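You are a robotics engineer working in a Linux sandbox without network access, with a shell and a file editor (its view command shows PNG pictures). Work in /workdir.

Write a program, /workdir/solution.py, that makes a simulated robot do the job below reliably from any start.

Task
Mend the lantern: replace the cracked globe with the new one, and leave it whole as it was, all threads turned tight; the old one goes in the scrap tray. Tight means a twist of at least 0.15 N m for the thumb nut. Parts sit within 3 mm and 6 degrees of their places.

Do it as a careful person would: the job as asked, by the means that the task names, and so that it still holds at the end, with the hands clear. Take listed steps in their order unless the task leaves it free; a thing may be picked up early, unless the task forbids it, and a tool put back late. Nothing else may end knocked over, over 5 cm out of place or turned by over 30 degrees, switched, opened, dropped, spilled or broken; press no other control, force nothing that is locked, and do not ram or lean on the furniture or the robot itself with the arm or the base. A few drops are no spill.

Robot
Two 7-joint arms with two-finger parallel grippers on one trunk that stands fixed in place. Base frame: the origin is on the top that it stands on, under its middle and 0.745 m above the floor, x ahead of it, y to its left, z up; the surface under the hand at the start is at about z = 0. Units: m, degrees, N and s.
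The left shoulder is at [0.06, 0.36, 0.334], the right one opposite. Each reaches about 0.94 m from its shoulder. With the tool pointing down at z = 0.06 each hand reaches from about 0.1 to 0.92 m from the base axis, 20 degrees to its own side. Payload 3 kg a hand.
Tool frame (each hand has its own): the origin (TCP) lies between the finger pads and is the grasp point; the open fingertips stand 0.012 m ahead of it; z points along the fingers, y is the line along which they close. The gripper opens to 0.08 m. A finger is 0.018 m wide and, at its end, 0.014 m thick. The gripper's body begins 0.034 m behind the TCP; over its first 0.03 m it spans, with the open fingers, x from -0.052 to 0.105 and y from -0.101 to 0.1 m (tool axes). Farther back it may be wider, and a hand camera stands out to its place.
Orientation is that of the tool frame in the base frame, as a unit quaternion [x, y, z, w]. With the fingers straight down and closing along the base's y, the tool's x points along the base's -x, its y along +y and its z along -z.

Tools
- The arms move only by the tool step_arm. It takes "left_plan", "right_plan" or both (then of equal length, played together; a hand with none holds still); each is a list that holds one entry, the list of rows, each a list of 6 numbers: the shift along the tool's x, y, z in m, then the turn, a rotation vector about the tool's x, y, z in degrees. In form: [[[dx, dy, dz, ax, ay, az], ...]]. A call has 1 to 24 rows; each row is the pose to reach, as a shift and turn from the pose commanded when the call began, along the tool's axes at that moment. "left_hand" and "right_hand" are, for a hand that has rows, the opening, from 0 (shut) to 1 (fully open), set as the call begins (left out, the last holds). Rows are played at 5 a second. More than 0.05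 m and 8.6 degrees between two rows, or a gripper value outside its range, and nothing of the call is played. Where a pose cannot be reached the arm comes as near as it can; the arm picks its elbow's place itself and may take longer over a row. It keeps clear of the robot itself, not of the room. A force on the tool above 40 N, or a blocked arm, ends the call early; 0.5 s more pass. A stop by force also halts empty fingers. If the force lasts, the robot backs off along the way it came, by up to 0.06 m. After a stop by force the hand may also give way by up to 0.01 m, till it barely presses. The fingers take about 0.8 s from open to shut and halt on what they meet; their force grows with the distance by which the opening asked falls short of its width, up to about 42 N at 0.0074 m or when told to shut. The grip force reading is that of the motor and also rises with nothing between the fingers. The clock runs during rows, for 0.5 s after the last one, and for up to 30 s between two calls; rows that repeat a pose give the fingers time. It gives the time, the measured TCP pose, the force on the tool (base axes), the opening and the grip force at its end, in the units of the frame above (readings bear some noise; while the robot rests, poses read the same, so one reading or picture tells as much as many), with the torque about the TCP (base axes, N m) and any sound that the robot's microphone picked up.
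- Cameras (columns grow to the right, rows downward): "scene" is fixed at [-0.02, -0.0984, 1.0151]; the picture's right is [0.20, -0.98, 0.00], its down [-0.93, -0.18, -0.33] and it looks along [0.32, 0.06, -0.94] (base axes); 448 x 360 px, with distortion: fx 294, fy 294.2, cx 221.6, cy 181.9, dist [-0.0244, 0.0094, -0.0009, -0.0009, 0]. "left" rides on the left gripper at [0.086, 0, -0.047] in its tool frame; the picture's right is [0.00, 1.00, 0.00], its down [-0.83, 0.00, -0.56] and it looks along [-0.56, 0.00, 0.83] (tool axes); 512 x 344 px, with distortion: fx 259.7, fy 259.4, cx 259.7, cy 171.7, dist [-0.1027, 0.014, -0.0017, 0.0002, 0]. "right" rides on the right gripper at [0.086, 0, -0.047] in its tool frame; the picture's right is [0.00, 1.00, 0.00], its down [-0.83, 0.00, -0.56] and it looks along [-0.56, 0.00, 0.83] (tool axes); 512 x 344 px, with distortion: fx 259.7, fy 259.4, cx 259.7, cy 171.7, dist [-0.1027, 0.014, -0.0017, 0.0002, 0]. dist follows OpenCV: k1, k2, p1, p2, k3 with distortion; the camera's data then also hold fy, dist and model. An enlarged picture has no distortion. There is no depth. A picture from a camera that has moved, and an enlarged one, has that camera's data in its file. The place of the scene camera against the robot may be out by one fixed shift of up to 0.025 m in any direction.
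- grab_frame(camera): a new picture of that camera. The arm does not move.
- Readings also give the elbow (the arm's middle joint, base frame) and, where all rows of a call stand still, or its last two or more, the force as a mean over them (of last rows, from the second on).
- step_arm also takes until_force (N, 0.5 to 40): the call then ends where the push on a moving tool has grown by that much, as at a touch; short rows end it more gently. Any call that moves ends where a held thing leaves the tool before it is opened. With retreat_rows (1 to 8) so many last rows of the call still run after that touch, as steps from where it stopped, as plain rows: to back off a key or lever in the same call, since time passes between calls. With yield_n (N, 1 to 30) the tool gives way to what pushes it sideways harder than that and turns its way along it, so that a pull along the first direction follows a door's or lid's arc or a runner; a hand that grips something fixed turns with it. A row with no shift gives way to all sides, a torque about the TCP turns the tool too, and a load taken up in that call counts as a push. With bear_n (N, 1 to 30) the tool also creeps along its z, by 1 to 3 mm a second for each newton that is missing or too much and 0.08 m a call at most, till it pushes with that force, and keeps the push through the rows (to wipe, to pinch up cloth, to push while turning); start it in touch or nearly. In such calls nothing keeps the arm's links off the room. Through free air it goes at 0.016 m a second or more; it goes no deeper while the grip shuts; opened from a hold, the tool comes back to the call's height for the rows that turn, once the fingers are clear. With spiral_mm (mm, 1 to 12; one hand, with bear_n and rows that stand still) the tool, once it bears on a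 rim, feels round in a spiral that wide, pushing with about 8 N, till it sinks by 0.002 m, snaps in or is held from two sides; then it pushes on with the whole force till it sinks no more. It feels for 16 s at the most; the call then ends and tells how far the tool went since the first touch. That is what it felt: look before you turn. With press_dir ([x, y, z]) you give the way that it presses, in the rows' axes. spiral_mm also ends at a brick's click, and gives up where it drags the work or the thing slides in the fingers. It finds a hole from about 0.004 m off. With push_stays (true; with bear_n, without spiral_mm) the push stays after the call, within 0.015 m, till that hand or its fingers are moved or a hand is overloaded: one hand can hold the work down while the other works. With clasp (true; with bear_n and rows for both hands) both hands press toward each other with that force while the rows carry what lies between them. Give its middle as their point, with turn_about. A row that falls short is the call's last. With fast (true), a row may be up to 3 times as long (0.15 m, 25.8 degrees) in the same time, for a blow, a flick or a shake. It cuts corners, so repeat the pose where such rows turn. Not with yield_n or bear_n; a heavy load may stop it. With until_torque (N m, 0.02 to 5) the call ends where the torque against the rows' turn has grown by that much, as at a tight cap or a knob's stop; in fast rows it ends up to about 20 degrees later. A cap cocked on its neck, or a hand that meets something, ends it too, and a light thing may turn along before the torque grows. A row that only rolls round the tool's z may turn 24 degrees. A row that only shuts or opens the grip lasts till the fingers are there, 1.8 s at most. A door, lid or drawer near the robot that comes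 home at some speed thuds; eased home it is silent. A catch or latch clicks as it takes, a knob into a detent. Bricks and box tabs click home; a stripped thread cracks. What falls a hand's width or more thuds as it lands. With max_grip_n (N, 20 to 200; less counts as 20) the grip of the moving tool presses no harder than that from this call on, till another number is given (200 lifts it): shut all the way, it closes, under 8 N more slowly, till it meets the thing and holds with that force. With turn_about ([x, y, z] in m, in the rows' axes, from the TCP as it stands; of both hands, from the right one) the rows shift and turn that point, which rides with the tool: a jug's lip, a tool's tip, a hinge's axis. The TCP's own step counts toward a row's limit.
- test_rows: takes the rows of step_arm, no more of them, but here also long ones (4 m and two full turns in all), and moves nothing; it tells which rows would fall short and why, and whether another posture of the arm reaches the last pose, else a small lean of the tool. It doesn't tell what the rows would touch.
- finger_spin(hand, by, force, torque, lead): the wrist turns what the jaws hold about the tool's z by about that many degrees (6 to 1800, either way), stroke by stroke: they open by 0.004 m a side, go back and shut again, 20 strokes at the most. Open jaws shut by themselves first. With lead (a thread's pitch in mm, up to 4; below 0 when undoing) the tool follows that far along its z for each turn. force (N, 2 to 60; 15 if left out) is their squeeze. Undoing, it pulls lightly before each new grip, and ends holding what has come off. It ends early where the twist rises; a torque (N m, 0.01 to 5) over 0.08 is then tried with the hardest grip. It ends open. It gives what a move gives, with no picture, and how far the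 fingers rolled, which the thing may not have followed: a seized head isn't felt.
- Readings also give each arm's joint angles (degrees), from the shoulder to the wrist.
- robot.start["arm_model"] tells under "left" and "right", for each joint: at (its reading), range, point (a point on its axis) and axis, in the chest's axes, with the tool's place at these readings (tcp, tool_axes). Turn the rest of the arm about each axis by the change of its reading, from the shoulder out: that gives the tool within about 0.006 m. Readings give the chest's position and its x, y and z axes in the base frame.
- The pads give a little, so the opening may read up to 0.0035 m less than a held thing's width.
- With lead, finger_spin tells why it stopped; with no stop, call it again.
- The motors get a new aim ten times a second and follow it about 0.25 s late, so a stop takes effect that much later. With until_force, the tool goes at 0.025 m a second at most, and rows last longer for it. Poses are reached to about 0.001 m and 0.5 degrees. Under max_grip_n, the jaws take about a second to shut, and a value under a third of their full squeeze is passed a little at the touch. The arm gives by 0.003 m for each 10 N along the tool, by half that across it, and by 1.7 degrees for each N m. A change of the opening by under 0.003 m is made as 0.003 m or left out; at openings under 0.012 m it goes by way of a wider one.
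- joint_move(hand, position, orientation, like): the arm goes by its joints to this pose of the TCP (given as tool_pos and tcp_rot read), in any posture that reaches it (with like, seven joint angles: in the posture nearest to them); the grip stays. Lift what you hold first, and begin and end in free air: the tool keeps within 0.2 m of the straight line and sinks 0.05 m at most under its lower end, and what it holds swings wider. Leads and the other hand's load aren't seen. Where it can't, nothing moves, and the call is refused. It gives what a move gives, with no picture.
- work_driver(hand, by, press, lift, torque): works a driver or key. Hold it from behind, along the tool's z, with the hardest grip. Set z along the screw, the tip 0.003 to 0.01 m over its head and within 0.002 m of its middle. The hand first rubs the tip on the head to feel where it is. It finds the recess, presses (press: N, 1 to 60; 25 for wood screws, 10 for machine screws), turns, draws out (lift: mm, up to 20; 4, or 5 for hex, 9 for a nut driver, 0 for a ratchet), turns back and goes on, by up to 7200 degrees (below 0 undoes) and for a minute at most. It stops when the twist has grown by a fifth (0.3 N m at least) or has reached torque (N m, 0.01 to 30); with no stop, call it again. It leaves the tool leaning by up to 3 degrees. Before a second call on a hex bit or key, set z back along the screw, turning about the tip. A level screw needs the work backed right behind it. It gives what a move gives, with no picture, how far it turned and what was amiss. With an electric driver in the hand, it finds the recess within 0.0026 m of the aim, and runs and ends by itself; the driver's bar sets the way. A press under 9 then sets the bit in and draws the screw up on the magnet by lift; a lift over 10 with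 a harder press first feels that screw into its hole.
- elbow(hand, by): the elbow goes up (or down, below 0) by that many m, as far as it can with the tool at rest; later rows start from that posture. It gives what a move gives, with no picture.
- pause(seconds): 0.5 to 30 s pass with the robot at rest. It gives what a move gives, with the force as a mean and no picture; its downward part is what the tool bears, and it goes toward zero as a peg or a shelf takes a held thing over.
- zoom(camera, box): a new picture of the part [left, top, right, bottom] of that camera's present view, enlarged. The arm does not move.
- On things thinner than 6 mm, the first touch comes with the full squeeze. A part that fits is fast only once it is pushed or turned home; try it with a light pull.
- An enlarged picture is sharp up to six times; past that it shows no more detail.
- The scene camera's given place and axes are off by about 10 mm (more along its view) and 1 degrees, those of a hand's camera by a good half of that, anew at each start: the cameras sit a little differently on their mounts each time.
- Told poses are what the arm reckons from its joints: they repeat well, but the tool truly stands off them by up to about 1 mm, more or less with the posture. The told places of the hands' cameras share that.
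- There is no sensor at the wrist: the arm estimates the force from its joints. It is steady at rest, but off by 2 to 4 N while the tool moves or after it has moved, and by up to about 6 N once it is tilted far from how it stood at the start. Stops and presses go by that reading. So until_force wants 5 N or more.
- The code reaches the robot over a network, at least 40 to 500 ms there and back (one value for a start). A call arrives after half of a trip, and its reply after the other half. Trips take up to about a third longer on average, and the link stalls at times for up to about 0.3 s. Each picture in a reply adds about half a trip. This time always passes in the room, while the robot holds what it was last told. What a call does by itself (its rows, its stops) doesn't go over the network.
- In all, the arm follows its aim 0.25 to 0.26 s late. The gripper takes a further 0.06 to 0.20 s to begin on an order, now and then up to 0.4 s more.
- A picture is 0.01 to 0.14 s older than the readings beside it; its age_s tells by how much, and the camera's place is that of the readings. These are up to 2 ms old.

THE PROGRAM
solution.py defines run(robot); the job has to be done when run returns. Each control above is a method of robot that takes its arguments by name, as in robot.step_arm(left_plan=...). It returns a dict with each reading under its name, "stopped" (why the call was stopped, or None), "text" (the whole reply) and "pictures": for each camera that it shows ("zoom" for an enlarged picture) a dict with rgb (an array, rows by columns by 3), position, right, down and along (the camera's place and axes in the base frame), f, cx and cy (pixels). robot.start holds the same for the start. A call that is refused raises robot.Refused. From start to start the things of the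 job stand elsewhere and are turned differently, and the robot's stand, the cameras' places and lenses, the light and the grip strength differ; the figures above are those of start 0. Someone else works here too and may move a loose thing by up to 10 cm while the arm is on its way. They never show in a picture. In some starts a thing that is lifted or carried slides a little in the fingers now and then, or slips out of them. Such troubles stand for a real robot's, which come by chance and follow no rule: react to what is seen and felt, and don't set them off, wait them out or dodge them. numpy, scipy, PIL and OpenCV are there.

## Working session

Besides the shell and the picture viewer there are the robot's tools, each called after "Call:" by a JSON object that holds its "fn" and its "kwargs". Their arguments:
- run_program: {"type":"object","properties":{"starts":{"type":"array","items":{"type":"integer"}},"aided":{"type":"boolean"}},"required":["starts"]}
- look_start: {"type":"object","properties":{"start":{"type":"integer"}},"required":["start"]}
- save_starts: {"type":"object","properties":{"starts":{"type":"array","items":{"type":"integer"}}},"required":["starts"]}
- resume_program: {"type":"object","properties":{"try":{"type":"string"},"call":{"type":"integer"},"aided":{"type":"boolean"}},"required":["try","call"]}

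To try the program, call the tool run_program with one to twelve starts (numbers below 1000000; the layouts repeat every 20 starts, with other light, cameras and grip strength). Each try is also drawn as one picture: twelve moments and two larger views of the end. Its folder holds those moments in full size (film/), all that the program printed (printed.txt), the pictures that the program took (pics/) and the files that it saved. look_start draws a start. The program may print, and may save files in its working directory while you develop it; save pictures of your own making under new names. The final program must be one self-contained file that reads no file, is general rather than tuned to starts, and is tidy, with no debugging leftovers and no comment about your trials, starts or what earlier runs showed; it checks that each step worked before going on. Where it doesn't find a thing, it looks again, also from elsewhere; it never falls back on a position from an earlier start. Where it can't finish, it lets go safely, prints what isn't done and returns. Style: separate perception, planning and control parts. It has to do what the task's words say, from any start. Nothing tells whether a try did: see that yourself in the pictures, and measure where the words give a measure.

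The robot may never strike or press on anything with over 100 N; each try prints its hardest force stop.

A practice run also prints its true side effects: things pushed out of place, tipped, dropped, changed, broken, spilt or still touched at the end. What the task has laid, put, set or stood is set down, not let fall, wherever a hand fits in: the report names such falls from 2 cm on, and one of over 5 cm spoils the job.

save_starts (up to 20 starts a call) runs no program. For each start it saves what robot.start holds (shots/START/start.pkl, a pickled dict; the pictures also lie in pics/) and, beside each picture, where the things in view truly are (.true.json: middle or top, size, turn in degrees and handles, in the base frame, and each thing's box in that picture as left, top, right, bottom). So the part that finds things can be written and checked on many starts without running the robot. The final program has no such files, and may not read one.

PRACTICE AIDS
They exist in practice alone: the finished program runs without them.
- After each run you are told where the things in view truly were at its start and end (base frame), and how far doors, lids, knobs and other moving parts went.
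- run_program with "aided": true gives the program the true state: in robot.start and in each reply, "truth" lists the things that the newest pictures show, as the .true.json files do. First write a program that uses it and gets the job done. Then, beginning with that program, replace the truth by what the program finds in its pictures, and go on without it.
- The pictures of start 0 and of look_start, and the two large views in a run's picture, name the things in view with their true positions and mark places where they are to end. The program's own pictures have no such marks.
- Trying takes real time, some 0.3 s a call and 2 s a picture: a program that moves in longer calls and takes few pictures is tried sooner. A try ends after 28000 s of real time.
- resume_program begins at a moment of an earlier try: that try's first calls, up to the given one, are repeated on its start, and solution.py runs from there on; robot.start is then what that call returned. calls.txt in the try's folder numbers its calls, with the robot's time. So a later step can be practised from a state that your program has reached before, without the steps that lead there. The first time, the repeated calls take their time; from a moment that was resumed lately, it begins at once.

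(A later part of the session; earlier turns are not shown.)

```bash
cd /workdir && cat src/20_plan.py src/30_arm.py
```

```text
# ======================================================================================
# Planning
# ======================================================================================

NEAR_REACH, FAR_REACH = 0.29, 0.83      # from an arm's shoulder, with the fingers down
WRIST_RANGE = (-205.0, 115.0)
TRUNK_FRONT = 0.12                      # nothing is set down nearer to the robot than this x
HAND_OUTLINE = np.array([[x, y] for x in (-0.05, 0, 0.04) for y in np.linspace(-0.1, 0.1, 9)]
                        + [[x, y] for x in (0.065, 0.09, 0.115) for y in (-0.04, 0, 0.04)])
FINGER_OUTLINE = np.array([[x, y] for x in (-0.01, 0.01) for y in (-0.017, 0, 0.017)])


class Obstacle(NamedTuple):
    xy: np.ndarray
    radius: float
    top: float


def reach_margin(arm, places):
    """How far inside the arm's reach the worst of the places lies."""
    distances = [length(np.asarray(xy)[:2] - arm.shoulder) for xy in places]
    return min(min(distances) - NEAR_REACH, FAR_REACH - max(distances))


def crampedness(arm, xy):
    """By how much a place is too near to the ends of the arm's reach, or to the other arm's shoulder, for comfort."""
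    return max(0.04 - reach_margin(arm, [xy]), 0) + max(0.25 - length(xy - arm.other_shoulder), 0)


def within_reach(arm, position):
    """The nearest position that the arm reaches."""
    far = FAR_REACH - 0.3 * max(position[2] - 0.2, 0)
    distance = np.clip(length(position[:2] - arm.shoulder), NEAR_REACH + 0.01, far)
    return at(arm.shoulder + distance * heading(arm.azimuth(position)), position[2])


def wrist_angle(arm, xy, yaw):
    return arm.side * (yaw - arm.azimuth(xy))


def usable_yaws(arm, xy, yaw=0.0, period=30.0, swing=10.0):
    """The yaws, a period apart, that the wrist can take at xy with swing to spare, the easiest first."""
    low, high = WRIST_RANGE
    yaws = yaw + period * np.arange(-round(720 / period), round(720 / period) + 1)
    yaws = [one for one in yaws if low + swing < wrist_angle(arm, xy, one) < high - swing]
    return sorted(yaws, key=lambda one: abs(wrist_angle(arm, xy, one) - (low + high) / 2))


def nearest_yaw(arm, xy, yaw=0.0, period=30.0):
    return min(usable_yaws(arm, xy, yaw, period), key=lambda one: abs(one - arm.yaw))


def viewpoint(arm, point, yaw, above, back=0.02):
    """A TCP position above a point, set back so that the fingers do not hide it."""
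    return within_reach(arm, point + UP * above - back * tool_axes(yaw)[:, 0])


def half_stroke(rise):
    """How far to either side fingers on a nut can swing before they meet the hood's dome."""
    return float(np.clip(33 + 3500 * rise, 33, 48))


def carrying_pose(part, position, yaw):
    """The tool's (position, yaw, pitch) that holds a part upright with its top at a position."""
    axis = part.in_hand.axes[:, 2]
    pitch = math.degrees(math.atan2(axis[0], -axis[2]))
    return position - tool_axes(yaw, pitch) @ part.in_hand.position, yaw, pitch


def yaw_in_hand(part):
    """The yaw of a held part, less that of the tool."""
    return bearing(tool_axes(0) @ part.in_hand.axes[:, 0])


class Table:
    """Room on the table, as a survey shows it."""

    def __init__(self, survey):
        self.survey, self.even, self.stand = survey, survey.even_room(), survey.stand_room()

    def clearance(self, position, yaw, opening, obstacles):
        """How far the hand stays from the obstacles and from the leaflet's stand, which leans back."""
        axes = tool_axes(yaw)[:2, :2].T
        hand = position[:2] + HAND_OUTLINE @ axes
        fingers = position[:2] + np.concatenate([FINGER_OUTLINE + [0, side * opening / 2] for side in (-1, 1)]) @ axes
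        gaps = [self.survey.read(self.stand, hand).min() + 0.3 * (position[2] + PALM) - 0.01]
        for obstacle in obstacles:
            for outline, bottom in ((hand, position[2] + PALM), (fingers, position[2] - FINGERTIP)):
                if obstacle.top > bottom - 0.005:
                    gaps.append(np.linalg.norm(outline - obstacle.xy, axis=1).min() - obstacle.radius)
        return min(gaps)

    def grip_yaws(self, arm, position, yaws, opening, obstacles):
        """Those of the yaws that leave the hand room, as (cost, yaw), the best first."""
        found = [(self.clearance(position, yaw, opening, obstacles), yaw) for yaw in yaws]
        return sorted((5 * max(0.04 - room, 0) + abs(wrist_angle(arm, position, yaw) + 45) / 1500, yaw)
                      for room, yaw in found if room > 0.004)

    def resting_spots(self, arms, kind, near, obstacles):
        """Bare places in reach of the arms where the first can set a part down, as (xy, yaw), the best first."""
        spots = []
        for xy in self.survey.grid[::4, ::4].reshape(-1, 2):
            margin = min(reach_margin(arm, [xy]) for arm in arms)
            room = min([self.survey.read(self.even, xy)] + [length(xy - one.xy) - one.radius for one in obstacles])
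            room -= max(kind.radius, kind.opening / 2)
            if xy[0] > TRUNK_FRONT and length(xy - near) < 0.5 and min(margin - 0.02, room - 0.005, self.survey.read(self.stand, xy) - 0.06) > 0:
                position = at(xy, kind.height + kind.grip)
                for cost, yaw in self.grip_yaws(arms[0], position, usable_yaws(arms[0], xy, swing=30), kind.opening, obstacles)[:1]:
                    cost += length(xy - near) + 4 * max(0.03 - room, 0) + 3 * max(crampedness(arm, xy) for arm in arms)
                    spots.append((cost, xy, yaw))
        return [spot[1:] for spot in sorted(spots, key=lambda spot: spot[0])]

# ======================================================================================
# Control
# ======================================================================================

class Arm:
    """One arm with its gripper and camera. A pose is a TCP position with a yaw and a pitch (see tool_axes)."""

    def __init__(self, robot, name):
        self.robot, self.name, self.reply = robot, name, robot.start
        self.side = 1 if name == "left" else -1
        self.model, self.chest = robot.start["arm_model"][name], np.array(robot.start["chest position"])
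        self.shoulder = (self.chest + self.model["point"][0])[:2]
        self.other_shoulder = self.shoulder * [1, -1]
        self.lens = robot.start["pictures"][name]
        camera_axes = Rotation.from_matrix(np.c_[self.lens["right"], self.lens["down"], self.lens["along"]]).as_matrix()
        self.mount = Mount(self.pose.inverse() @ Pose(np.array(self.lens["position"]), camera_axes))
        self.wood = None        # the table's colour in this camera
        self.held = None
        self.take_over()

    def reading(self, key):
        return self.reply[f"{self.name}_{key}"]

    @property
    def pose(self):
        return Pose(np.array(self.reading("tool_pos")), Rotation.from_quat(self.reading("tcp_rot")).as_matrix())

    @property
    def gap(self):
        return self.reading("finger_gap")

    @property
    def force(self):
        return np.array(self.reading("ft_force"))

    @property
    def twist(self):
        return self.reading("ft_torque")[2]

    def azimuth(self, position):
        return bearing(position[:2] - self.shoulder)

    def take_over(self):
        """Takes the measured pose for the commanded one, after a call that ended elsewhere than asked."""
        self.aim, self.aim_axes = self.pose
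        rough = self.azimuth(self.aim) + self.side * self.reading("joint angles")[6]
        self.yaw = rough + wrap(bearing(self.aim_axes[:, 1]) - 90 - rough)
        self.pitch = math.degrees(math.asin(np.clip(self.aim_axes[2, 0], -1, 1)))

    def path(self, goals, step, turn):
        """Poses, one for each row, along straight lines through the goals."""
        poses, last = [], np.r_[self.aim, self.yaw, self.pitch]
        for goal in goals:
            change = goal - last
            near = min(length(pose[:2] - self.other_shoulder) for pose in (last, goal)) < 0.25
            rows = max(length(change[:3]) / min(step, 0.018 if near else 1), length(change[3:]) / turn)
            poses += list(np.linspace(last, goal, 1 + max(1, math.ceil(rows - 1e-6)))[1:])
            last = goal
        return poses

    def rows(self, poses):
        shifts = [self.aim_axes.T @ (pose[:3] - self.aim) for pose in poses]
        turns = [Rotation.from_matrix(self.aim_axes.T @ tool_axes(*pose[3:])).as_rotvec(degrees=True) for pose in poses]
        turns = [turn * (1 - 360 / length(turn)) if abs(pose[3] - self.yaw) > 180 else turn for pose, turn in zip(poses, turns)]
        return [[float(value) for value in np.r_[shift, turn]] for shift, turn in zip(shifts, turns)]

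    def goal(self, position=None, yaw=None, pitch=None):
        return np.r_[self.aim if position is None else position,
                     self.yaw if yaw is None else yaw, self.pitch if pitch is None else pitch]

    def play(self, poses, opening=None, **options):
        """Plays poses as rows. Returns why it stopped early, or None."""
        if opening is not None:
            options[f"{self.name}_hand"] = float(np.clip(opening / 0.08, 0, 1))
        while poses:
            count = next((i for i, pose in enumerate(poses[:24]) if abs(pose[3] - self.yaw) > 150), 24)
            part, poses = poses[:count], poses[count:]
            self.reply = self.robot.step_arm(**{f"{self.name}_plan": [self.rows(part)]}, **options)
            options.pop(f"{self.name}_hand", None)
            self.aim, (self.yaw, self.pitch) = part[-1][:3].copy(), part[-1][3:]
            self.aim_axes = tool_axes(self.yaw, self.pitch)
            stop = self.reply["stopped"] or next((key for key in self.reply if "out of reach" in key), None)
            debug_move(self, stop)  # DEBUG
            if stop:
                self.take_over()
            if self.held and ("left the tool" in str(stop) or not self.holds(self.held)):
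                raise Slip(f"the {self.held.name} slipped out of the fingers")
            if stop:
                return stop
        return None

    def move(self, *goals, step=0.045, turn=8.0, wait=0, settle=0, **options):
        poses = self.path(goals, step, turn)
        return self.play([self.goal()] * wait + poses + poses[-1:] * settle, **options)

    def trim(self):
        """In free air: learns from the measured pose where the commanded one truly is."""
        position, axes = self.pose
        self.aim = self.aim + 0.7 * (position - self.aim)
        slant = Rotation.from_matrix(self.aim_axes.T @ axes).as_rotvec(degrees=True)
        self.aim_axes = self.aim_axes @ rotation(0.5 * slant)

    def grip(self, opening, **options):
        return self.play([self.goal()], opening=opening, **options)

    def look(self, points=None):
        """A picture from the hand camera; enlarged round the given points."""
        if points is None:
            picture = self.robot.grab_frame(camera=self.name)["pictures"][self.name]
        else:
            whole = View(self.lens, self.pose, self.mount.pose(), self.gap)
            pixels, size = whole.project(points), np.array([whole.width, whole.height])
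            low, high = np.clip(pixels.min(0), 0, size), np.clip(pixels.max(0), 0, size)
            half = size * np.clip(np.max((high - low) / size), 0.2, 1.0) / 2
            middle = np.clip((low + high) / 2, half, size - half)
            box = [int(round(value)) for value in np.r_[middle - half, middle + half]]
            picture = self.robot.zoom(camera=self.name, box=box)["pictures"]["zoom"]
        debug_view(self, picture)  # DEBUG
        return View(picture, self.pose, self.mount.pose(), self.gap)

    def posture(self, angles):
        """Goes by the joints to a posture."""
        position, axes = np.array(self.model["tcp"]), np.array(self.model["tool_axes"])
        for joint in reversed(range(7)):
            turn = rotation(np.array(self.model["axis"][joint]) * (angles[joint] - self.model["at"][joint]))
            position, axes = self.model["point"][joint] + turn @ (position - self.model["point"][joint]), turn @ axes
        self.reply = self.robot.joint_move(hand=self.name, position=(self.chest + position).tolist(),
                                           orientation=Rotation.from_matrix(axes).as_quat().tolist(),
                                           like=[float(angle) for angle in angles])
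        debug_move(self, self.reply["stopped"])  # DEBUG
        self.take_over()

    def reaches(self, goals):
        reply = self.robot.test_rows(**{f"{self.name}_plan": [self.rows(goals)]})
        if "fall short" in reply["text"]: log("   test", goals[-1], reply["text"][:200])  # DEBUG
        return not any("fall short" in key for key in reply)

    def go(self, *goals, **options):
        """A move that has to arrive."""
        stop = self.move(*goals, **options)
        if stop:
            raise Trouble(f"the {self.name} arm was stopped: {stop}")

    def holds(self, part):
        return abs(self.gap - part.kind.width) < 0.004

    def route(self, position, yaw, pitch=0.0, height=0.0):
        """Goals that lead to a pose: up to the height, across with room for the shoulder, and down."""
        height = max(height, min(self.aim[2], position[2]))
        first, last = self.goal(at(self.aim, max(height, self.aim[2]))), self.goal(at(position, max(height, position[2])), yaw, pitch)
        middle = (first + last) / 2
        middle[:2] = self.shoulder + heading(self.azimuth(middle)) * max(length(middle[:2] - self.shoulder), NEAR_REACH)
        goals = [first] * bool(first[2] > self.aim[2] + 0.002) + [middle, last]
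        return goals + [self.goal(position, yaw, pitch)] * bool(last[2] > position[2] + 0.002)

    def travel(self, position, yaw, pitch=0.0, height=0.0, **options):
        self.go(*self.route(position, yaw, pitch, height), settle=1, **options)
        self.trim()

    def centre_on(self, position, yaw=None, pitch=None, tolerance=0.0006):
        """Small corrections in free air, till the tool stands at the pose; its height may be out by twice the tolerance."""
        for _ in range(3):
            if length((self.pose.position - position) * [1, 1, 0.5]) < tolerance and yaw is None:
                return
            self.go(self.goal(position, yaw, pitch), step=0.01, settle=1)
            self.aim, yaw = self.pose.position, None

    def lower(self, position):
        """Goes down with care where the way should be free."""
        for _ in range(2):
            before = self.aim[2]
            if not self.move(self.goal(position), step=0.012, settle=1, until_force=10):
                return self.trim()
            if before - self.aim[2] < 0.002:
                break
        raise Trouble(f"something is in the way of the {self.name} hand")

    def touch_down(self, z):
        """Goes slowly down till the tool bears, to a little below z at most. Returns whether it bears."""
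        return "force" in str(self.move(self.goal(at(self.aim, z - 0.005)), step=0.0007, until_force=5))

    def escape(self, z):
        """Goes gently up to a height; where the robot itself is in the way, at a slant."""
        away = at(heading(bearing(self.aim[:2] - self.other_shoulder)), 0)
        for slant in (0.0, 0.25, 0.5):
            way = max(z - self.aim[2], 0.0)
            if not self.move(self.goal(self.aim + way * (UP + slant * away)), step=0.015, settle=1):
                return

    def rise(self, z):
        if self.aim[2] < z - 0.002:
            self.go(self.goal(at(self.aim, z)), step=0.03)
```

```bash
cd /workdir && sed -n 278,420p src/40_job.py; cat dev/debug.py; cat build.sh dev/tr.sh
```

```text
        yaw = yaw if kind.round else yaw + wrap(pose.yaw + 90 - yaw, 180)
        arm.centre_on(pose.position + UP * 0.03, yaw)
        arm.lower(pose.position + UP * kind.grip)
        arm.centre_on(pose.position + UP * kind.grip)
        part.in_hand = arm.pose.inverse() @ pose
        arm.grip(0.0, max_grip_n=kind.squeeze)
        if not arm.holds(part):
            raise Trouble(f"the fingers missed the {part.name}")
        before, start = arm.force, arm.aim
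        for height in (0.003, 0.009):
            arm.go(arm.goal(start + UP * height), step=0.003, settle=1)
            log("pull", part.name, arm.force - before, arm.gap)  # DEBUG
            if (before - arm.force)[2] > (4.5 if kind is NUT else 6.0):
                arm.go(arm.goal(start), step=0.003, settle=1)
                part.rise = min(part.rise, THREAD_LENGTH - THREAD_PITCH / 2)
                raise Trouble(f"the {part.name} does not come off")
        arm.held, part.pose = part, None
        if part in self.lantern.parts:
            self.lantern.parts.remove(part)
        arm.go(arm.goal(start + UP * 0.025), step=0.008)
        arm.rise(self.clear_height())

    def bring_down(self, top, yaw, tolerance):
        """Lowers the held part, which hangs just above its place, till it rests with its top at a position."""
        arm, part = self.arm, self.arm.held
        for _ in range(4):
            before = arm.pose.position[2]
            bears = arm.touch_down(carrying_pose(part, top, yaw)[0][2])
            DBG["tag"] = "down"  # DEBUG
            over = self.see_held(arm.look()).position[2] - top[2]
            log("down", part.name, bears, round(over * 1000, 1), arm.force)  # DEBUG
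            if bears and tolerance[0] < over < tolerance[1]:
                return
            if over < tolerance[0] or before - arm.pose.position[2] < 0.0003:
                break
        raise Trouble(f"the {part.name} does not rest in its place")

    def let_go(self):
        arm, part = self.arm, self.arm.held
        pose = arm.pose @ part.in_hand
        arm.held = None
        arm.grip(part.kind.opening)
        return upright(pose.position, pose.yaw)

    def set_down(self, spots, floor, material):
        """Sets the held part on the first of the spots (xy, yaw) that is in reach and that the camera shows to be bare."""
        arm, part = self.arm, self.arm.held
        for xy, yaw in spots:
            top = at(xy, floor + part.kind.height)
            if self.first_reached(top + UP * part.kind.grip, [yaw]) is None:
                continue
            position, yaw, pitch = carrying_pose(part, top, yaw)
            arm.travel(at(position, self.clear_height()), yaw, pitch, self.clear_height(), step=0.03)
            DBG["tag"] = "spot"  # DEBUG
            view = arm.look()
            view.block(part.hull(self.see_held(view)))
            share = share_of(view, arm.wood, material, at(xy, floor), part.kind.radius + 0.012)
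            log("spot", xy, yaw, share)  # DEBUG
            if share is not None and share < 0.85:
                return False
            arm.centre_on(*carrying_pose(part, at(xy, (view.carrier @ part.in_hand).position[2]), yaw), tolerance=0.003)
            arm.lower(carrying_pose(part, top + UP * 0.011, yaw)[0])
            self.bring_down(top, yaw, (-0.003, TRAY_FLOOR + 0.002))
            part.pose, part.yaw = self.let_go(), yaw
            arm.rise(top[2] + 0.05)
            pose = self.see_part(part, part.pose, 0.005)
            arm.rise(CLEAR)
            if pose is None:
                raise Trouble(f"the {part.name} does not stand where it was set down")
            part.pose = pose
            return True
        return False

    def park(self, arms=()):
        """Sets the held part down on the table, in reach of the working arm and of the given ones."""
        part = self.arm.held
        for _ in range(3):
            near = self.lantern.pose.position[:2]
            obstacles = self.obstacles(part) + [Obstacle(near, TANK_RADIUS + 0.02, HOOD_TOP)]   # it may walk a little
            if self.hood in self.lantern.parts:
                reserved = self.table.resting_spots([self.arm], HOOD, near, obstacles)[:1]
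                obstacles += [Obstacle(xy, HOOD.radius + 0.01, HOOD_HEIGHT) for xy, _ in reserved]
            spots = self.table.resting_spots([self.arm, *arms], part.kind, near, obstacles)
            if self.set_down(spots[:30], 0.0, "floor"):
                return
            self.look_round()
        raise Trouble(f"there is no room for the {part.name}")

    def fetch(self, part, goal):
        """Takes a part in the hand of an arm that reaches the goal; where need be, the other arm brings it nearer."""
        while self.arm.held is not part:
            if self.arm.held:
                self.park()
            if part in self.lantern.parts:
                place = self.lantern.place(part).position
                self.use(self.arm_for([place, goal]), place)
                self.find_lantern()
                self.pick_up(part, self.lantern.place(part), self.work_yaw(part))
            else:
                self.take_loose(part, goal)
            if reach_margin(self.arm, [goal]) < 0:
                self.park([arm for arm in self.arms if arm is not self.arm])

    def take_loose(self, part, goal):
        if part.pose is None:
            self.find_part(part)
        for _ in range(2):
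            xy = part.pose.position[:2]
            arm = self.arm_for([xy, goal])
            self.use(arm if reach_margin(arm, [xy, goal]) > 0 else self.arm_for([xy]), xy)
            self.find_part(part)
            if length(part.pose.position[:2] - xy) < 0.02:
                break
        self.pick_up(part, part.pose, self.loose_yaw(part))

    def recover(self):
        """After a trouble: gets the hand back into free air, and notes where a lost part may be."""
        arm, part, slipped = self.arm, self.arm.held, isinstance(self.trouble, Slip)
        self.trouble = None
        if slipped:
            arm.held, part.pose, part.yaw = None, upright(at(arm.pose.position, part.kind.height)), None
        elif not part and arm.gap > 0.01:
            arm.grip(arm.gap + 0.008)
        arm.escape(self.clear_height())
        if slipped:
            arm.grip(part.kind.opening)
            if length((part.pose.position - self.lantern.place(part).position)[:2]) < 0.02:
                self.see_on_lantern(part)


class Job(Bench):
    """The steps of the repair. Each can be called again after a trouble, and goes on from where things stand."""

    def __init__(self, robot):
        super().__init__(robot)
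        self.seated = {}        # for each nut, the height at which the camera saw its top while it was tight

    def begin(self):
        self.use(self.arms[0], [0.3, 0.0])
        self.search_lantern()
        for xy in self.table.survey.white_globes()[:1]:
            self.new.pose = upright(at(xy, GLOBE_HEIGHT + TRAY_FLOOR))


import pickle, time, os, copy
np.set_printoptions(precision=4, suppress=True, linewidth=220)
DBG = dict(views=0, quiet=True, tag='', first=0, t0=time.time())
def log(*a):
    with open('log.txt','a') as f: print(*a,file=f)
def debug_move(arm, stop):
    r = arm.reply
    extra = {k: v for k, v in r.items() if k not in ('text', 'truth', 'pictures', 'clock','stopped') and not k.startswith(('left_', 'right_', 'chest', 'head pan', 'right joints', 'left joints','stopped in','stops so far')) and v is not None}
    if DBG['quiet'] and not stop and not extra: return
    p, R = arm.pose
    log(f"  ~[{r['clock']:.1f}] {arm.name[0]} {p} yaw {arm.yaw:.0f} err {np.round((p-arm.aim)*1000,1)} F {arm.reading('ft_force')} Tz {arm.reading('ft_torque')[2]} gap {arm.gap} q7 {arm.reading('joint angles')[6]} {str(stop or '')[:110]} {extra or ''}")
def debug_view(arm, picture):
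    DBG['views'] += 1
    pic = dict(picture); pic['rgb'] = cv2.imencode('.png', np.asarray(picture['rgb']))[1]
    with open('views.pkl', 'ab') as f:
        pickle.dump(dict(n=DBG['views'], tag=DBG['tag'], hand=arm.name, pic=pic, pose=tuple(arm.pose), mount=tuple(arm.mount.pose()), gap=arm.gap, clock=arm.reply['clock'], truth=arm.reply.get('truth'), wood=arm.wood), f)
def debug_sight(name,s,arm,held=None):
    log(f"  #{DBG['views']} [{arm.reply['clock']:.0f}] {name} sup {s.support:.2f} {np.round(s.position*1000,1)} yaw {s.pose.yaw:.1f} tilt {s.pose.tilt:.1f}", '' if held is None else f"in hand {np.round(held.position*1000,1)} pitch {math.degrees(math.atan2(held.axes[0,2],-held.axes[2,2])):.1f} gap {arm.gap}")
def truth(arm, *names):
    return [o for o in arm.reply.get('truth', []) if (o['name'] in names or not names) and 'centre' in o]
def show(arm, *names):
    if 'truth' in arm.reply: log('   truth', ' | '.join(f"{o['name'][:3]+o['name'][-5:]} {o.get('centre')} {o.get('yaw')} t{o.get('tilt')}" for o in truth(arm, *(names or ('thumb nut','lantern base','lantern hood','new globe','cracked globe')))))
def debug_scores(x): log('   scores',np.round(x,2))
def debug_resume(robot):
    return resumed(robot) if 'resumed' in globals() else None
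def debug_step(job,index,name):
    if index<DBG['first']: return True
    if index>=DBG.get('last',99): return True
    if job.arm:
        log('STEP',index,name,job.arm.reply['clock'],'real',round(time.time()-DBG['t0'])); show(job.arm)
        pickle.dump(dict(index=index,arm=job.arms.index(job.arm),clock=job.arm.reply['clock'],
            arms=[dict({k:getattr(a,k) for k in('aim','aim_axes','yaw','pitch','wood')},told=tuple(a.mount.told),error=a.mount.error,proven=a.mount.proven,held=job.parts.index(a.held) if a.held else None) for a in job.arms],
            parts=[dict(rise=p.rise,yaw=p.yaw,pose=p.pose and tuple(p.pose),in_hand=p.in_hand and tuple(p.in_hand),on=p in job.lantern.parts,seated=job.seated.get(p)) for p in job.parts],
            idle_turn=job.idle_turn,lantern=tuple(job.lantern.pose),scrap=job.scrap,even=np.uint8(np.minimum(job.table.even/0.002,255)),stand=np.uint8(np.minimum(job.table.stand/0.002,100))),open(f'cp_{index}.pkl','wb'))
#!/bin/bash
# build.sh [extra files]: development build with debug hooks
cat src/*.py dev/debug.py "$@" > solution.py && python3 -m py_compile solution.py && echo built
#!/bin/bash
# tr.sh RUN [before] [after] [pattern]: log round each trouble
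grep -v '^nut\|  stroke\|  firm\|  along\|as much as was asked' runs/$1/log.txt | sed 's/ t0//g; s/lan base/L/; s/thub nut/N/g; s/lan hood/H/; s/newglobe/G/; s/craglobe/C/; s/, / /g; s/0\.\([0-9]\)/.\1/g; s/left hand would fall short//; s/right hand would fall short//' | grep -B${2:-5} -A${3:-5} "${4:-TROUBLE}" | cut -c1-215
```

```bash
cd /workdir && cat src/12_shapes.py src/15_find.py
```

```text
# A part's shape has its origin in the middle of its top, the base's in the middle of its foot.
NUT_FACE = Shape(rings=[(0, 0, NUT_RADIUS), (0, 0, NUT_BORE)], spacing=0.00065)
NUT_SHAPE = Shape(rings=NUT_FACE.rings + [(0, -NUT_WHEEL, NUT_RADIUS)],
                  bodies=[(0, [(-NUT_WHEEL, NUT_RADIUS), (0, NUT_RADIUS)])], spacing=0.00065)
GLOBE_SHAPE = Shape(rings=[(0, 0, GLOBE_BORE), (0, -0.001, GLOBE_RADIUS), (0, 0.001 - GLOBE_HEIGHT, GLOBE_RADIUS)],
                    bodies=[(0, [(0.001 - GLOBE_HEIGHT, GLOBE_RADIUS), (-0.001, GLOBE_RADIUS)])], spacing=0.0015)
HOOD_SHAPE = Shape(
    rings=[(x, z, 0.011, outward - 130, outward + 130) for x, outward in zip(POSTS, (0, 180)) for z in (-0.031, -0.036)]
    + [(x, -0.031, 0.0036) for x in POSTS] + [(0, -0.036, DOME_RADIUS, first, first + 140) for first in (20, 200)]
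    + [(0, -0.002, KNOB_RADIUS), (0, 0, 0.009)],
    bodies=[(0, [(0.0203 * math.sin(angle) - 0.036, DOME_RADIUS * math.cos(angle)) for angle in np.linspace(0, 1.2, 9)]),
            (0, [(-0.017, KNOB_RADIUS), (-0.002, KNOB_RADIUS), (0, 0.009)])]
    + [(x, [(-0.036, 0.011), (-0.031, 0.011)]) for x in POSTS],
    lines=[((x * 0.034, y, -0.031), (x * 0.04, y, -0.031)) for x in (-1, 1) for y in (-0.0089, 0.0089)])
BASE_SHAPE = Shape(
    rings=[(0, 0.0592, 0.033), (0, 0.0592, 0.0303), (0, 0.0473, 0.0595)]
    + [(x, z, radius) for x in POSTS for z, radius in ((0.127, 0.0059), (STUD_TOP, 0.002))],
    bodies=[(x, [(low, radius), (high, radius)]) for x in POSTS for low, high, radius in ((0.056, 0.127, 0.0059), (0.127, 0.1385, 0.003))])


class Kind(NamedTuple):
    """What parts of one kind share."""
    shape: Shape
    height: float
    radius: float       # of its footprint
    width: float        # between the fingers that hold it
    grip: float         # TCP over its top when it is held
    opening: float
    squeeze: float      # N
    hover: float        # over its place on the lantern while it is lined up
    round: bool


NUT = Kind(NUT_SHAPE, NUT_HEIGHT, NUT_RADIUS, 0.024, 0.001, 0.036, 200, 0.016, True)
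HOOD = Kind(HOOD_SHAPE, HOOD_HEIGHT, 0.059, 0.021, -0.003, 0.04, 200, 0.03, False)
GLOBE = Kind(GLOBE_SHAPE, GLOBE_HEIGHT, GLOBE_RADIUS, 0.056, -0.011, 0.074, 20, 0.02, True)


class Part:
    """A part of the lantern, with what is known of it."""

    def __init__(self, name, kind, material, x, top):
        self.name, self.kind, self.shape, self.material = name, kind, kind.shape, material
        self.seat = np.array([x, 0, top])   # its top's place on the lantern
        self.rise = 0.0                     # of a nut, up its thread
        self.twist = 0.0                    # the most that a nut has taken while it was tightened
        self.pose = None                    # where it stands while it is loose
        self.in_hand = None                 # its pose in the tool's frame while it is held
        self.yaw = None                     # of the tool that set it down

    def hull(self, pose, margin=0.003):
        """Points round all of it."""
        return pose.carry(np.concatenate([circle(-UP * z, self.kind.radius + margin) for z in (-0.002, self.kind.height + 0.002)]))


class Lantern:
    """The base, with the parts that are on it."""

    name = "lantern"

    def __init__(self, parts):
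        self.pose, self.parts = None, list(parts)

    def place(self, part):
        return self.pose @ upright(part.seat + UP * part.rise)

    def model(self, kinds=(NUT,)):
        """The base as one shape with the parts of some kinds; and the other parts, which have play, as covers."""
        rings, bodies, covers = list(BASE_SHAPE.rings), list(BASE_SHAPE.profiles), []
        for part in self.parts:
            x, _, top = part.seat + UP * part.rise
            if part.kind in kinds:
                rings += [(x + aside, top + z, *rest) for aside, z, *rest in part.shape.rings]
                bodies += [(x + aside, [(top + z, radius) for z, radius in profile]) for aside, profile in part.shape.profiles]
            else:
                covers.append((part.shape, upright(part.seat)))
        return Shape(rings, bodies), covers


def ramp(values, zero, one):
    return np.clip((values - zero) / (one - zero), 0, 1)


def table_colour(views):
    """The colour of the table's wood, which fills most of what a camera sees near the robot."""
    plans = [Plan(view, view.origin, 0.0, 0.2, 0.005) for view in views]
    logs = np.log(np.concatenate([plan.rgb[plan.seen] for plan in plans]) + 6)
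    warmth = logs[:, 0] - logs[:, 2]
    return np.median(logs[warmth > np.median(warmth)], 0)


def materials(rgb, wood):
    """For each pixel, from 0 to 1, how much it looks like each material. Colours count against the wood's."""
    logs = np.log(cv2.GaussianBlur(rgb, (0, 0), 0.8) + 6) - wood.astype(np.float32)
    warm, green, light = logs[..., 0] - logs[..., 2], logs[..., 1] - logs[..., 0], logs.mean(-1)
    paint = ramp(green, 0.27, 0.38)
    grey, dark = ramp(warm, -0.2, -0.31) * (1 - paint), ramp(light, -0.35, -0.6)
    return {"paint": paint, "brass": ramp(warm, 0.25, 0.5), "grey": grey, "black": grey * dark, "white": grey * (1 - dark),
            "floor": ramp(warm, -0.34, -0.26) * ramp(warm, 0.3, 0.2) * ramp(light, -0.95, -0.75) * (1 - paint)}


class Survey:
    """What several views from above show of the table, on one grid."""

    CELL = 0.004

    def __init__(self, views, wood):
        self.views, self.materials = views, [materials(view.rgb, wood) for view in views]
        self.grid = np.stack(np.meshgrid(np.arange(-0.05, 0.7, self.CELL), np.arange(-0.72, 0.72, self.CELL)), -1)

    def layers(self, material, z):
        """For each view: the material that lies behind each cell at height z, and whether the cell is in view."""
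        points = np.dstack([self.grid, np.full(self.grid.shape[:2], z)])
        for view, found in zip(self.views, self.materials):
            pixels = view.project(points)
            seen = view.holds(pixels).astype(np.float32)
            yield view.sample(pixels, found[material]) * seen, seen

    def share(self, material, z, outer, inner=0.0):
        """The material's share of a disc or ring round each cell, as a mean over the views."""
        steps = np.arange(-round(outer / self.CELL), round(outer / self.CELL) + 1) * self.CELL
        distance = np.hypot(steps[:, None], steps[None, :])
        kernel = ((distance <= outer) & (distance >= inner)).astype(np.float32)
        amount, seen = map(sum, zip(*self.layers(material, z)))
        return cv2.filter2D(amount, -1, kernel) / np.maximum(cv2.filter2D(seen, -1, kernel), kernel.sum())

    def best(self, score, least, apart=0.06, count=3):
        rows, columns = np.nonzero((score >= ndimage.maximum_filter(score, int(2 * apart / self.CELL))) & (score > least))
        order = np.argsort(-score[rows, columns])[:count]
        debug_scores(score[rows, columns][order])  # DEBUG
        return [self.grid[rows[i], columns[i]] for i in order]

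    def nearest(self, xy):
        return min(self.views, key=lambda view: length(view.origin[:2] - xy))

    def lanterns(self):
        """Likely places of the lantern, the best first: a green disc with bare table round it."""
        return self.best(self.share("paint", 0.04, TANK_RADIUS) * self.share("floor", 0.04, 0.095, 0.07), 0.1)

    def white_globes(self):
        """Likely places of an upright white globe: a white column with a round rim on top."""
        white = np.minimum(self.share("white", 0.07, GLOBE_RADIUS), self.share("white", 0.035, GLOBE_RADIUS))
        found = []
        for xy in self.best(white * self.share("floor", 0.05, 0.06, 0.042), 0.1, count=6):
            top = at(xy, GLOBE_HEIGHT)
            plan = Plan(self.nearest(xy), xy, GLOBE_HEIGHT, 0.055, 0.001)
            rim = [np.minimum(plan.ring_score(k * GLOBE_RADIUS), plan.ring_score(k * GLOBE_BORE)) for k in (0.96, 1, 1.04)]
            found += plan.peaks(np.max(rim, 0) * (np.linalg.norm(plan.points - top, axis=-1) < 0.02))
        return [point[:2] for score, point in sorted(found, key=lambda item: -item[0]) if score > 0.6]

    def scrap_tray(self):
        """The black tray's middle and the bearing of its long side, or None."""
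        amount, seen = map(sum, zip(*self.layers("black", SCRAP_RIM * 0.7)))
        black = (amount > 0.5 * np.maximum(seen, 1)).astype(np.uint8)
        black = cv2.morphologyEx(black, cv2.MORPH_OPEN, np.ones((3, 3), np.uint8))
        found = []
        for outline in cv2.findContours(black, cv2.RETR_EXTERNAL, cv2.CHAIN_APPROX_SIMPLE)[0]:
            middle, sides, angle = cv2.minAreaRect(outline)
            misfit = np.abs(np.sort(sides)[::-1] * self.CELL - SCRAP_SIZE).max()
            if misfit < 0.03 and cv2.contourArea(cv2.convexHull(outline)) > 0.75 * sides[0] * sides[1]:
                found.append((misfit, self.grid[0, 0] + self.CELL * np.array(middle), angle + 90 * (sides[1] > sides[0])))
        return min(found, key=lambda item: item[0])[1:] if found else None

    def blobs(self, material, z, radius):
        """Likely places of a small thing of one material."""
        return self.best(self.share(material, z, radius) * (1 - self.share(material, z, 3.2 * radius, 2.4 * radius)), 0.3, 0.03, 6)

    def stand_room(self):
        """For each cell, how far off the foot of the nearest large white thing is, such as the leaflet's stand."""
        amount, seen = map(sum, zip(*self.layers("white", 0.0)))
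        white = ndimage.binary_closing(amount > 0.5 * np.maximum(seen, 1), iterations=2)
        white = ndimage.binary_opening(ndimage.binary_fill_holes(white), iterations=2).astype(np.uint8)
        free = np.ones_like(white)
        for outline in cv2.findContours(white, cv2.RETR_EXTERNAL, cv2.CHAIN_APPROX_SIMPLE)[0]:
            if cv2.contourArea(outline) * self.CELL ** 2 > 0.015:
                cv2.fillConvexPoly(free, cv2.convexHull(outline), 0)
        return self.CELL * ndimage.distance_transform_edt(free)

    def even_room(self):
        """For each cell, how far the bare and even surface reaches round it."""
        points = np.dstack([self.grid, np.zeros(self.grid.shape[:2])])
        even, nearness = np.zeros(points.shape[:2], bool), np.full(points.shape[:2], np.inf)
        for view, found in zip(self.views, self.materials):
            pixels, distance = view.project(points), np.linalg.norm(points - view.origin, axis=-1)
            better = view.holds(pixels) & (distance < nearness)
            bare = (view.sample(pixels, unevenness(view)) < 1) & (view.sample(pixels, found["floor"]) > 0.5)
            even[better], nearness[better] = bare[better], distance[better]
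        return self.CELL * ndimage.distance_transform_edt(even)

    def read(self, image, xy):
        """A map's values at places on the table."""
        cells = np.round((np.asarray(xy) - self.grid[0, 0]) / self.CELL).astype(int)
        return image[np.clip(cells[..., 1], 0, image.shape[0] - 1), np.clip(cells[..., 0], 0, image.shape[1] - 1)]


def unevenness(view):
    """Above 1 at the edges of things on the table, below 1 for wood grain and soft shadows."""
    millimetre = 0.001 / view.pixel_size(view.origin + view.axes[:, 2] * view.origin[2])
    light = np.log(view.rgb.mean(-1) + 6)
    return np.abs(cv2.GaussianBlur(light, (0, 0), 2.7 * millimetre) - cv2.GaussianBlur(light, (0, 0), 8 * millimetre)) / 0.04


def share_of(view, wood, material, centre, radius):
    """A material's share of what the view shows of a level disc; None where it shows less than half of it."""
    plan = Plan(view, centre, centre[2], radius, 0.002)
    disc = np.linalg.norm(plan.points - centre, axis=-1) <= radius
    seen = disc & plan.seen
    return float(materials(plan.rgb, wood)[material][seen].mean()) if seen.sum() > 0.5 * disc.sum() else None


def sight(view, shape, guess, reach, rise=0.0, turn=0.0, lean=0.15, covers=()):
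    """Finds a thing at rest whose place may be out by reach, its height by rise and its yaw by turn."""
    spread = (0.003, 0.003, max(rise, 0.0004), lean, lean, 3.0 if turn else 0.0)
    found = []
    for share in (0, 0.4, 1):
        sighting = Sighting(view, shape, guess, spread, covers=covers)
        if share:
            sighting.home_in(share * reach, share * rise, share * turn)
        found.append(sighting.fit())
        if sighting.support > 0.85:
            break
    return max(found, key=lambda sighting: sighting.support)


def sight_held(view, part):
    """Finds a part between the fingers; it may have slid, turned, and swung about the line along which they close."""
    spin = 0 if part.kind.round else 1
    spread, steps = (0.002, 0.0005, 0.003, 0.3, 3.0, 3.0 * spin), (0.001, 1, 0.0007, 1, 1.5, 1.5)
    found = []
    for searches in ([], [(0, 0, 0.014, 0, 0, 24 * spin)], [(0.006, 0, 0.01, 0, 12, 0), (0.002, 0, 0.002, 0, 0, 12 * spin)]):
        sighting = Sighting(view, part.shape, view.carrier @ part.in_hand, spread, view.carrier.axes)
        for reach in searches:
            sighting.search(reach, steps)
        found.append((sighting.fit().support - 0.03 * len(searches), sighting))
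    return max(found, key=lambda item: item[0])[1]
```

```bash
cd /workdir && cat src/10_view.py
```

```text
# ======================================================================================
# Perception
# ======================================================================================

class View:
    """One picture with the place of its camera, which rides on a tool (the carrier) whose fingers are gap apart."""

    def __init__(self, picture, carrier, mount, gap):
        self.rgb = np.asarray(picture["rgb"], np.float32)
        self.height, self.width = self.rgb.shape[:2]
        self.focal = np.array([picture["f"], picture.get("fy", picture["f"])], float)
        self.middle = np.array([picture["cx"], picture["cy"]], float)
        self.dist = np.array(picture.get("dist", np.zeros(5)), float)
        self.carrier = carrier
        self.smooth = cv2.GaussianBlur(self.rgb, (0, 0), 0.7)
        self.place(mount)
        self.clear = np.ones((self.height, self.width), np.uint8)
        for side in (-1, 1):
            for part in FINGER_PARTS:
                corners = [[x * half, side * (gap / 2 + y), z] for z, half, ys in part for x in (-1, 1) for y in ys]
                self.block(carrier.carry(corners))

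    def block(self, corners):
        """Leaves out the part of the picture that a convex thing covers."""
        cv2.fillConvexPoly(self.clear, cv2.convexHull(self.project(corners).round().astype(np.int32)), 0)

    def place(self, mount):
        self.origin, self.axes = self.carrier @ mount

    def project(self, points):
        local = (np.asarray(points) - self.origin) @ self.axes
        flat = np.clip(local[..., :2] / np.maximum(local[..., 2:], 1e-3), -1.7, 1.7)
        x, y = flat[..., 0], flat[..., 1]
        k1, k2, p1, p2, k3 = self.dist
        r2 = x * x + y * y
        gain = 1 + r2 * (k1 + r2 * (k2 + r2 * k3))
        bent = np.stack([x * gain + 2 * p1 * x * y + p2 * (r2 + 2 * x * x),
                         y * gain + p1 * (r2 + 2 * y * y) + 2 * p2 * x * y], -1)
        return self.middle + self.focal * bent

    def holds(self, pixels, margin=2):
        u, v = pixels[..., 0], pixels[..., 1]
        inside = (u > margin) & (u < self.width - 1 - margin) & (v > margin) & (v < self.height - 1 - margin)
        return inside & (self.clear[np.where(inside, v, 0).astype(int), np.where(inside, u, 0).astype(int)] > 0)

    def sample(self, pixels, image=None):
        pixels = pixels.astype(np.float32)
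        return cv2.remap(self.rgb if image is None else image, pixels[..., 0], pixels[..., 1],
                         cv2.INTER_LINEAR, borderMode=cv2.BORDER_REPLICATE)

    def pixel_size(self, point):
        return float((point - self.origin) @ self.axes[:, 2] / self.focal[0])


def edge_field(rgb, seen):
    """Edges as (cos, sin) of twice their normal's angle; the length is near 1 at clear edges of any contrast."""
    logs = cv2.GaussianBlur(np.log(rgb + 12), (0, 0), 0.9)
    gx, gy = cv2.Sobel(logs, cv2.CV_32F, 1, 0) / 8, cv2.Sobel(logs, cv2.CV_32F, 0, 1) / 8
    weight = cv2.erode(seen.astype(np.uint8), np.ones((5, 5), np.uint8)) / ((gx * gx + gy * gy).sum(-1) + 0.0015)
    return np.dstack([(gx * gx - gy * gy).sum(-1) * weight, (2 * gx * gy).sum(-1) * weight])


class Plan:
    """A view redrawn as from straight above, true to scale for all that lies at height z."""

    def __init__(self, view, xy, z, reach, cell):
        steps = np.arange(-round(reach / cell), round(reach / cell) + 1) * cell
        self.cell = cell
        self.points = np.stack(np.broadcast_arrays(xy[0] + steps[None, :], xy[1] + steps[:, None], z), -1)
        pixels = view.project(self.points)
        blur = 0.4 * cell / max(view.pixel_size(at(xy, z)), 1e-5)
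        self.rgb = view.sample(pixels, cv2.GaussianBlur(view.rgb, (0, 0), min(blur, 6)) if blur > 0.6 else None)
        self.seen = view.holds(pixels)
        self.edges = edge_field(self.rgb, self.seen)

    def ring_score(self, radius):
        """For each cell, how well edges follow a circle round it: about 0.8 for a whole clean one."""
        radius = radius / self.cell
        y, x = np.mgrid[-int(radius + 3):int(radius + 3) + 1, -int(radius + 3):int(radius + 3) + 1].astype(np.float32)
        distance = np.hypot(x, y) + 1e-6
        kernel = np.exp(-0.5 * ((distance - radius) / 0.7) ** 2)
        kernel /= kernel.sum() * distance ** 2
        return (cv2.filter2D(self.edges[..., 0], -1, kernel * (x * x - y * y), borderType=cv2.BORDER_CONSTANT)
                + cv2.filter2D(self.edges[..., 1], -1, kernel * 2 * x * y, borderType=cv2.BORDER_CONSTANT))

    def peaks(self, score, count=1, apart=0.01):
        """The best places of a score map, as (score, point)."""
        size = 2 * int(apart / self.cell / 2) + 1
        rows, columns = np.nonzero(score >= ndimage.maximum_filter(score, max(size, 3)))
        order = np.argsort(-score[rows, columns])[:count]
        return [(float(score[rows[i], columns[i]]), self.points[rows[i], columns[i]].copy()) for i in order]


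class Shape:
    """A rigid thing in its own frame.

    rings: level circular edges (x, z, radius), or arcs (x, z, radius, from, to).
    bodies: turned parts (x, [(z, radius), ...]), which hide what lies behind them and show their outlines.
    lines: straight edges (start, end).
    """

    def __init__(self, rings=(), bodies=(), lines=(), spacing=0.001):
        self.rings, self.profiles, points, tangents = list(rings), list(bodies), [], []
        for x, z, radius, *arc in rings:
            first, last = np.radians(arc or (0, 360))
            angles = np.linspace(first, last, round((last - first) * np.clip(radius / spacing, 4, 20)), endpoint=False)
            points.append(np.c_[x + radius * np.cos(angles), radius * np.sin(angles), 0 * angles + z])
            tangents.append(np.c_[-np.sin(angles), np.cos(angles), 0 * angles])
        for start, end in np.array(lines):
            points.append(np.linspace(start, end, round(length(end - start) / spacing)))
            tangents.append(0 * points[-1] + (end - start) / length(end - start))
        self.points, self.tangents = np.concatenate(points), np.concatenate(tangents)
        self.bodies = [(np.array([x, 0, 0]), *np.array(profile).T) for x, profile in bodies]
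        self.spacing = spacing

    def outline(self, eye):
        """Points and tangents of the edges that an eye at this place faces."""
        points, tangents = [self.points], [self.tangents]
        for foot, heights, radii in self.bodies:
            z = np.arange(heights[0] + self.spacing, heights[-1] - self.spacing / 2, self.spacing)
            radius = np.interp(z, heights, radii)
            slope = (np.interp(z + 1e-5, heights, radii) - radius) / 1e-5
            cosine = (radius + slope * (eye[2] - z)) / (length((eye - foot)[:2]) + 1e-9)
            z, radius, slope, cosine = (values[np.abs(cosine) < 0.95] for values in (z, radius, slope, cosine))
            for side in (-1, 1):
                angles = math.radians(bearing(eye - foot)) + side * np.arccos(cosine)
                points.append(foot + np.c_[radius * np.cos(angles), radius * np.sin(angles), z])
                along = np.cross(np.c_[np.cos(angles), np.sin(angles), -slope], eye - points[-1])
                tangents.append(along / np.linalg.norm(along, axis=1, keepdims=True))
        return np.concatenate(points), np.concatenate(tangents)

    def hides(self, points, eye, margin=-0.0004):
        """Which of the points lie behind one of the bodies."""
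        hidden = np.zeros(len(points), bool)
        for foot, heights, radii in self.bodies:
            z = np.linspace(heights[0] + 0.0003, heights[-1] - 0.0003, 3 + round((heights[-1] - heights[0]) / 0.003))
            part = (z - points[:, 2:]) / (eye[2] - points[:, 2:])
            crossing = (points - foot)[:, None, :2] + part[..., None] * (eye - points)[:, None, :2]
            hidden |= ((np.linalg.norm(crossing, axis=-1) < np.interp(z, heights, radii) + margin) & (part > 0)).any(1)
        return hidden


class Sighting:
    """A shape's pose, fitted to the edges in one view.

    spread: how far the pose may be out, as shifts along and turns about the axes of frame.
    covers: things (shape, pose in this shape's frame) that hide parts of it.
    """

    def __init__(self, view, shape, pose, spread, frame=np.eye(3), covers=()):
        self.view, self.shape, self.pose, self.frame, self.covers = view, shape, pose, frame, covers
        self.spread, self.support = np.array(spread, float), 0.0

    @property
    def position(self):
        return self.pose.position

    @property
    def good(self):
        return self.support > 0.55

    def outline(self, pose):
        """The points of the shape's visible edges, in its own frame, with their normals in the picture."""
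        eye = pose.inverse().carry(self.view.origin)
        points, tangents = self.shape.outline(eye)
        hidden = self.shape.hides(points, eye)
        for shape, place in self.covers:
            inverse = place.inverse()
            hidden |= shape.hides(inverse.carry(points), inverse.carry(eye), 0.0012)
        points, tangents = points[~hidden], tangents[~hidden]
        along = self.view.project(pose.carry(points + 1e-4 * tangents)) - self.view.project(pose.carry(points))
        return points, along[:, ::-1] * [1, -1] / (np.linalg.norm(along, axis=1, keepdims=True) + 1e-9)

    def search(self, reach, steps):
        """Tries all changes of the pose on a grid, and keeps the one whose outline lies best on edges."""
        view = self.view
        ranges = [step * np.arange(-round(far / step), round(far / step) + 1) for far, step in zip(reach, steps)]
        shifts = np.array(list(itertools.product(*ranges[:3]))) @ self.frame.T
        blur = max(0.5, 0.35 * steps[0] / view.pixel_size(self.position))
        field = cv2.GaussianBlur(edge_field(view.rgb, view.clear), (0, 0), blur)
        field[[0, -1]] = field[:, [0, -1]] = 0
        found = []
        for turn in itertools.product(*ranges[3:]):
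            pose = self.pose.changed(np.r_[0, 0, 0, turn], self.frame)
            points, normals = self.outline(pose)
            every = 1 + len(points) // 200
            points, (nx, ny) = points[::every], normals[::every].T
            edges = view.sample(view.project(pose.carry(points) + shifts[:, None]), field)
            scores = (edges * np.c_[nx * nx - ny * ny, 2 * nx * ny]).sum(-1).mean(-1)
            found.append((scores.max(), Pose(pose.position + shifts[scores.argmax()], pose.axes)))
        self.pose = max(found, key=lambda item: item[0])[1]
        return self

    def home_in(self, reach, rise, turn):
        """Searches on finer and finer grids of place, height and yaw."""
        finest = max(1.5 * self.view.pixel_size(self.position), 0.0006)
        step = None
        while step != finest:
            step = max(finest, reach / 10)
            angle = math.degrees(step / POSTS[0])
            self.search((reach, reach, rise, 0, 0, turn), (step, step, 2.5 * step, 1, 1, angle))
            reach, rise, turn = 2 * step, min(rise, 2.5 * step), min(turn, 2 * angle)

    def match(self, span):
        """Pairs each point of the outline with the best edge within span pixels. Returns how many are in view."""
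        points, normals = self.outline(self.pose)
        pixels = self.view.project(self.pose.carry(points))
        seen = self.view.holds(pixels, span + 1)
        if seen.sum() < 20:
            self.points, self.normals, self.edges = points[:0], normals[:0], pixels[:0]
            return 0
        points, normals, pixels = points[seen], normals[seen], pixels[seen]
        steps = np.arange(-span - 1.5, span + 1.51, 0.25)
        profile = self.view.sample(pixels[:, None] + normals[:, None] * steps[None, :, None], self.view.smooth)
        slope = 4 * np.linalg.norm(ndimage.gaussian_filter1d(profile, 2.0, axis=1, order=1, mode="nearest"), axis=-1)
        slope, steps = slope[:, 6:-6], steps[6:-6]
        before, peak, after = slope[:, :-2], slope[:, 1:-1], slope[:, 2:]
        merit = peak * ((peak > before) & (peak >= after) & (peak > 1.5)) * np.exp(-(steps[1:-1] / span) ** 2)
        best = np.arange(len(points)), merit.argmax(1)
        shift = steps[1:-1][best[1]] + 0.125 * (before - after)[best] / np.minimum((before - 2 * peak + after)[best], -1e-6)
        found = merit[best] > 0
        self.points, self.normals, self.edges = points[found], normals[found], (pixels + normals * shift[:, None])[found]
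        return len(points)

    def errors(self, pose):
        """By how many pixels the outline misses its edges at a pose."""
        return ((self.view.project(pose.carry(self.points)) - self.edges) * self.normals).sum(1)

    def fit(self):
        start, change, self.support = self.pose, np.zeros(6), 0.0
        wide = [span for span in (16, 8) if span * self.view.pixel_size(self.position) < 0.0013]
        for span in wide + [4, 2.5, 1.5]:
            count = self.match(span)
            if len(self.points) < 20:
                return self
            for _ in range(4):
                errors = self.errors(start.changed(change * self.spread, self.frame))
                slopes = np.stack([self.errors(start.changed((change + nudge) * self.spread, self.frame)) - errors
                                   for nudge in 0.01 * np.eye(6)], 1) / 0.01
                weighted = slopes.T / (1 + (errors / (0.2 * span)) ** 2)
                change -= np.linalg.solve(weighted @ slopes + np.eye(6), weighted @ errors + change)
            self.pose = start.changed(change * self.spread, self.frame)
        self.support = float(np.sum(np.abs(self.errors(self.pose)) < 0.7) / count)
        return self


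class Mount:
    """How a hand camera truly sits on its tool."""

    SPREAD = np.array([0.006, 0.006, 0.01, 0.6, 0.6, 0.6])

    def __init__(self, told):
        self.told, self.error, self.proven = told, np.zeros(6), False

    def pose(self, error=None):
        return self.told.changed(self.error if error is None else error, self.told.axes)

    def learn(self, sightings, guess):
        """Fits the mount to sightings of a thing that stands on the table. Returns its pose and the worst view's misfit."""
        spread = np.r_[self.SPREAD, 0.05, 0.05, 0.0001, 0.02, 0.02, 5.0]

        def misses(p):
            pose, result = guess.changed(p[6:], np.eye(3)), []
            for sighting in sightings:
                sighting.view.place(self.pose(p[:6]))
                result.append(sighting.errors(pose) * sighting.view.pixel_size(pose.position))
            return result

        def cost(p, softness):
            return np.r_[softness * np.arcsinh(np.concatenate(misses(p * spread)) / softness) / 0.001, p]

        values = np.r_[self.error, np.zeros(6)] / spread
        for softness in (0.003, 0.0003):
            values = least_squares(cost, values, args=(softness,), max_nfev=20).x
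        values *= spread
        self.error = values[:6]
        return guess.changed(values[6:], np.eye(3)), max(float(np.median(np.abs(errors))) for errors in misses(values))
```

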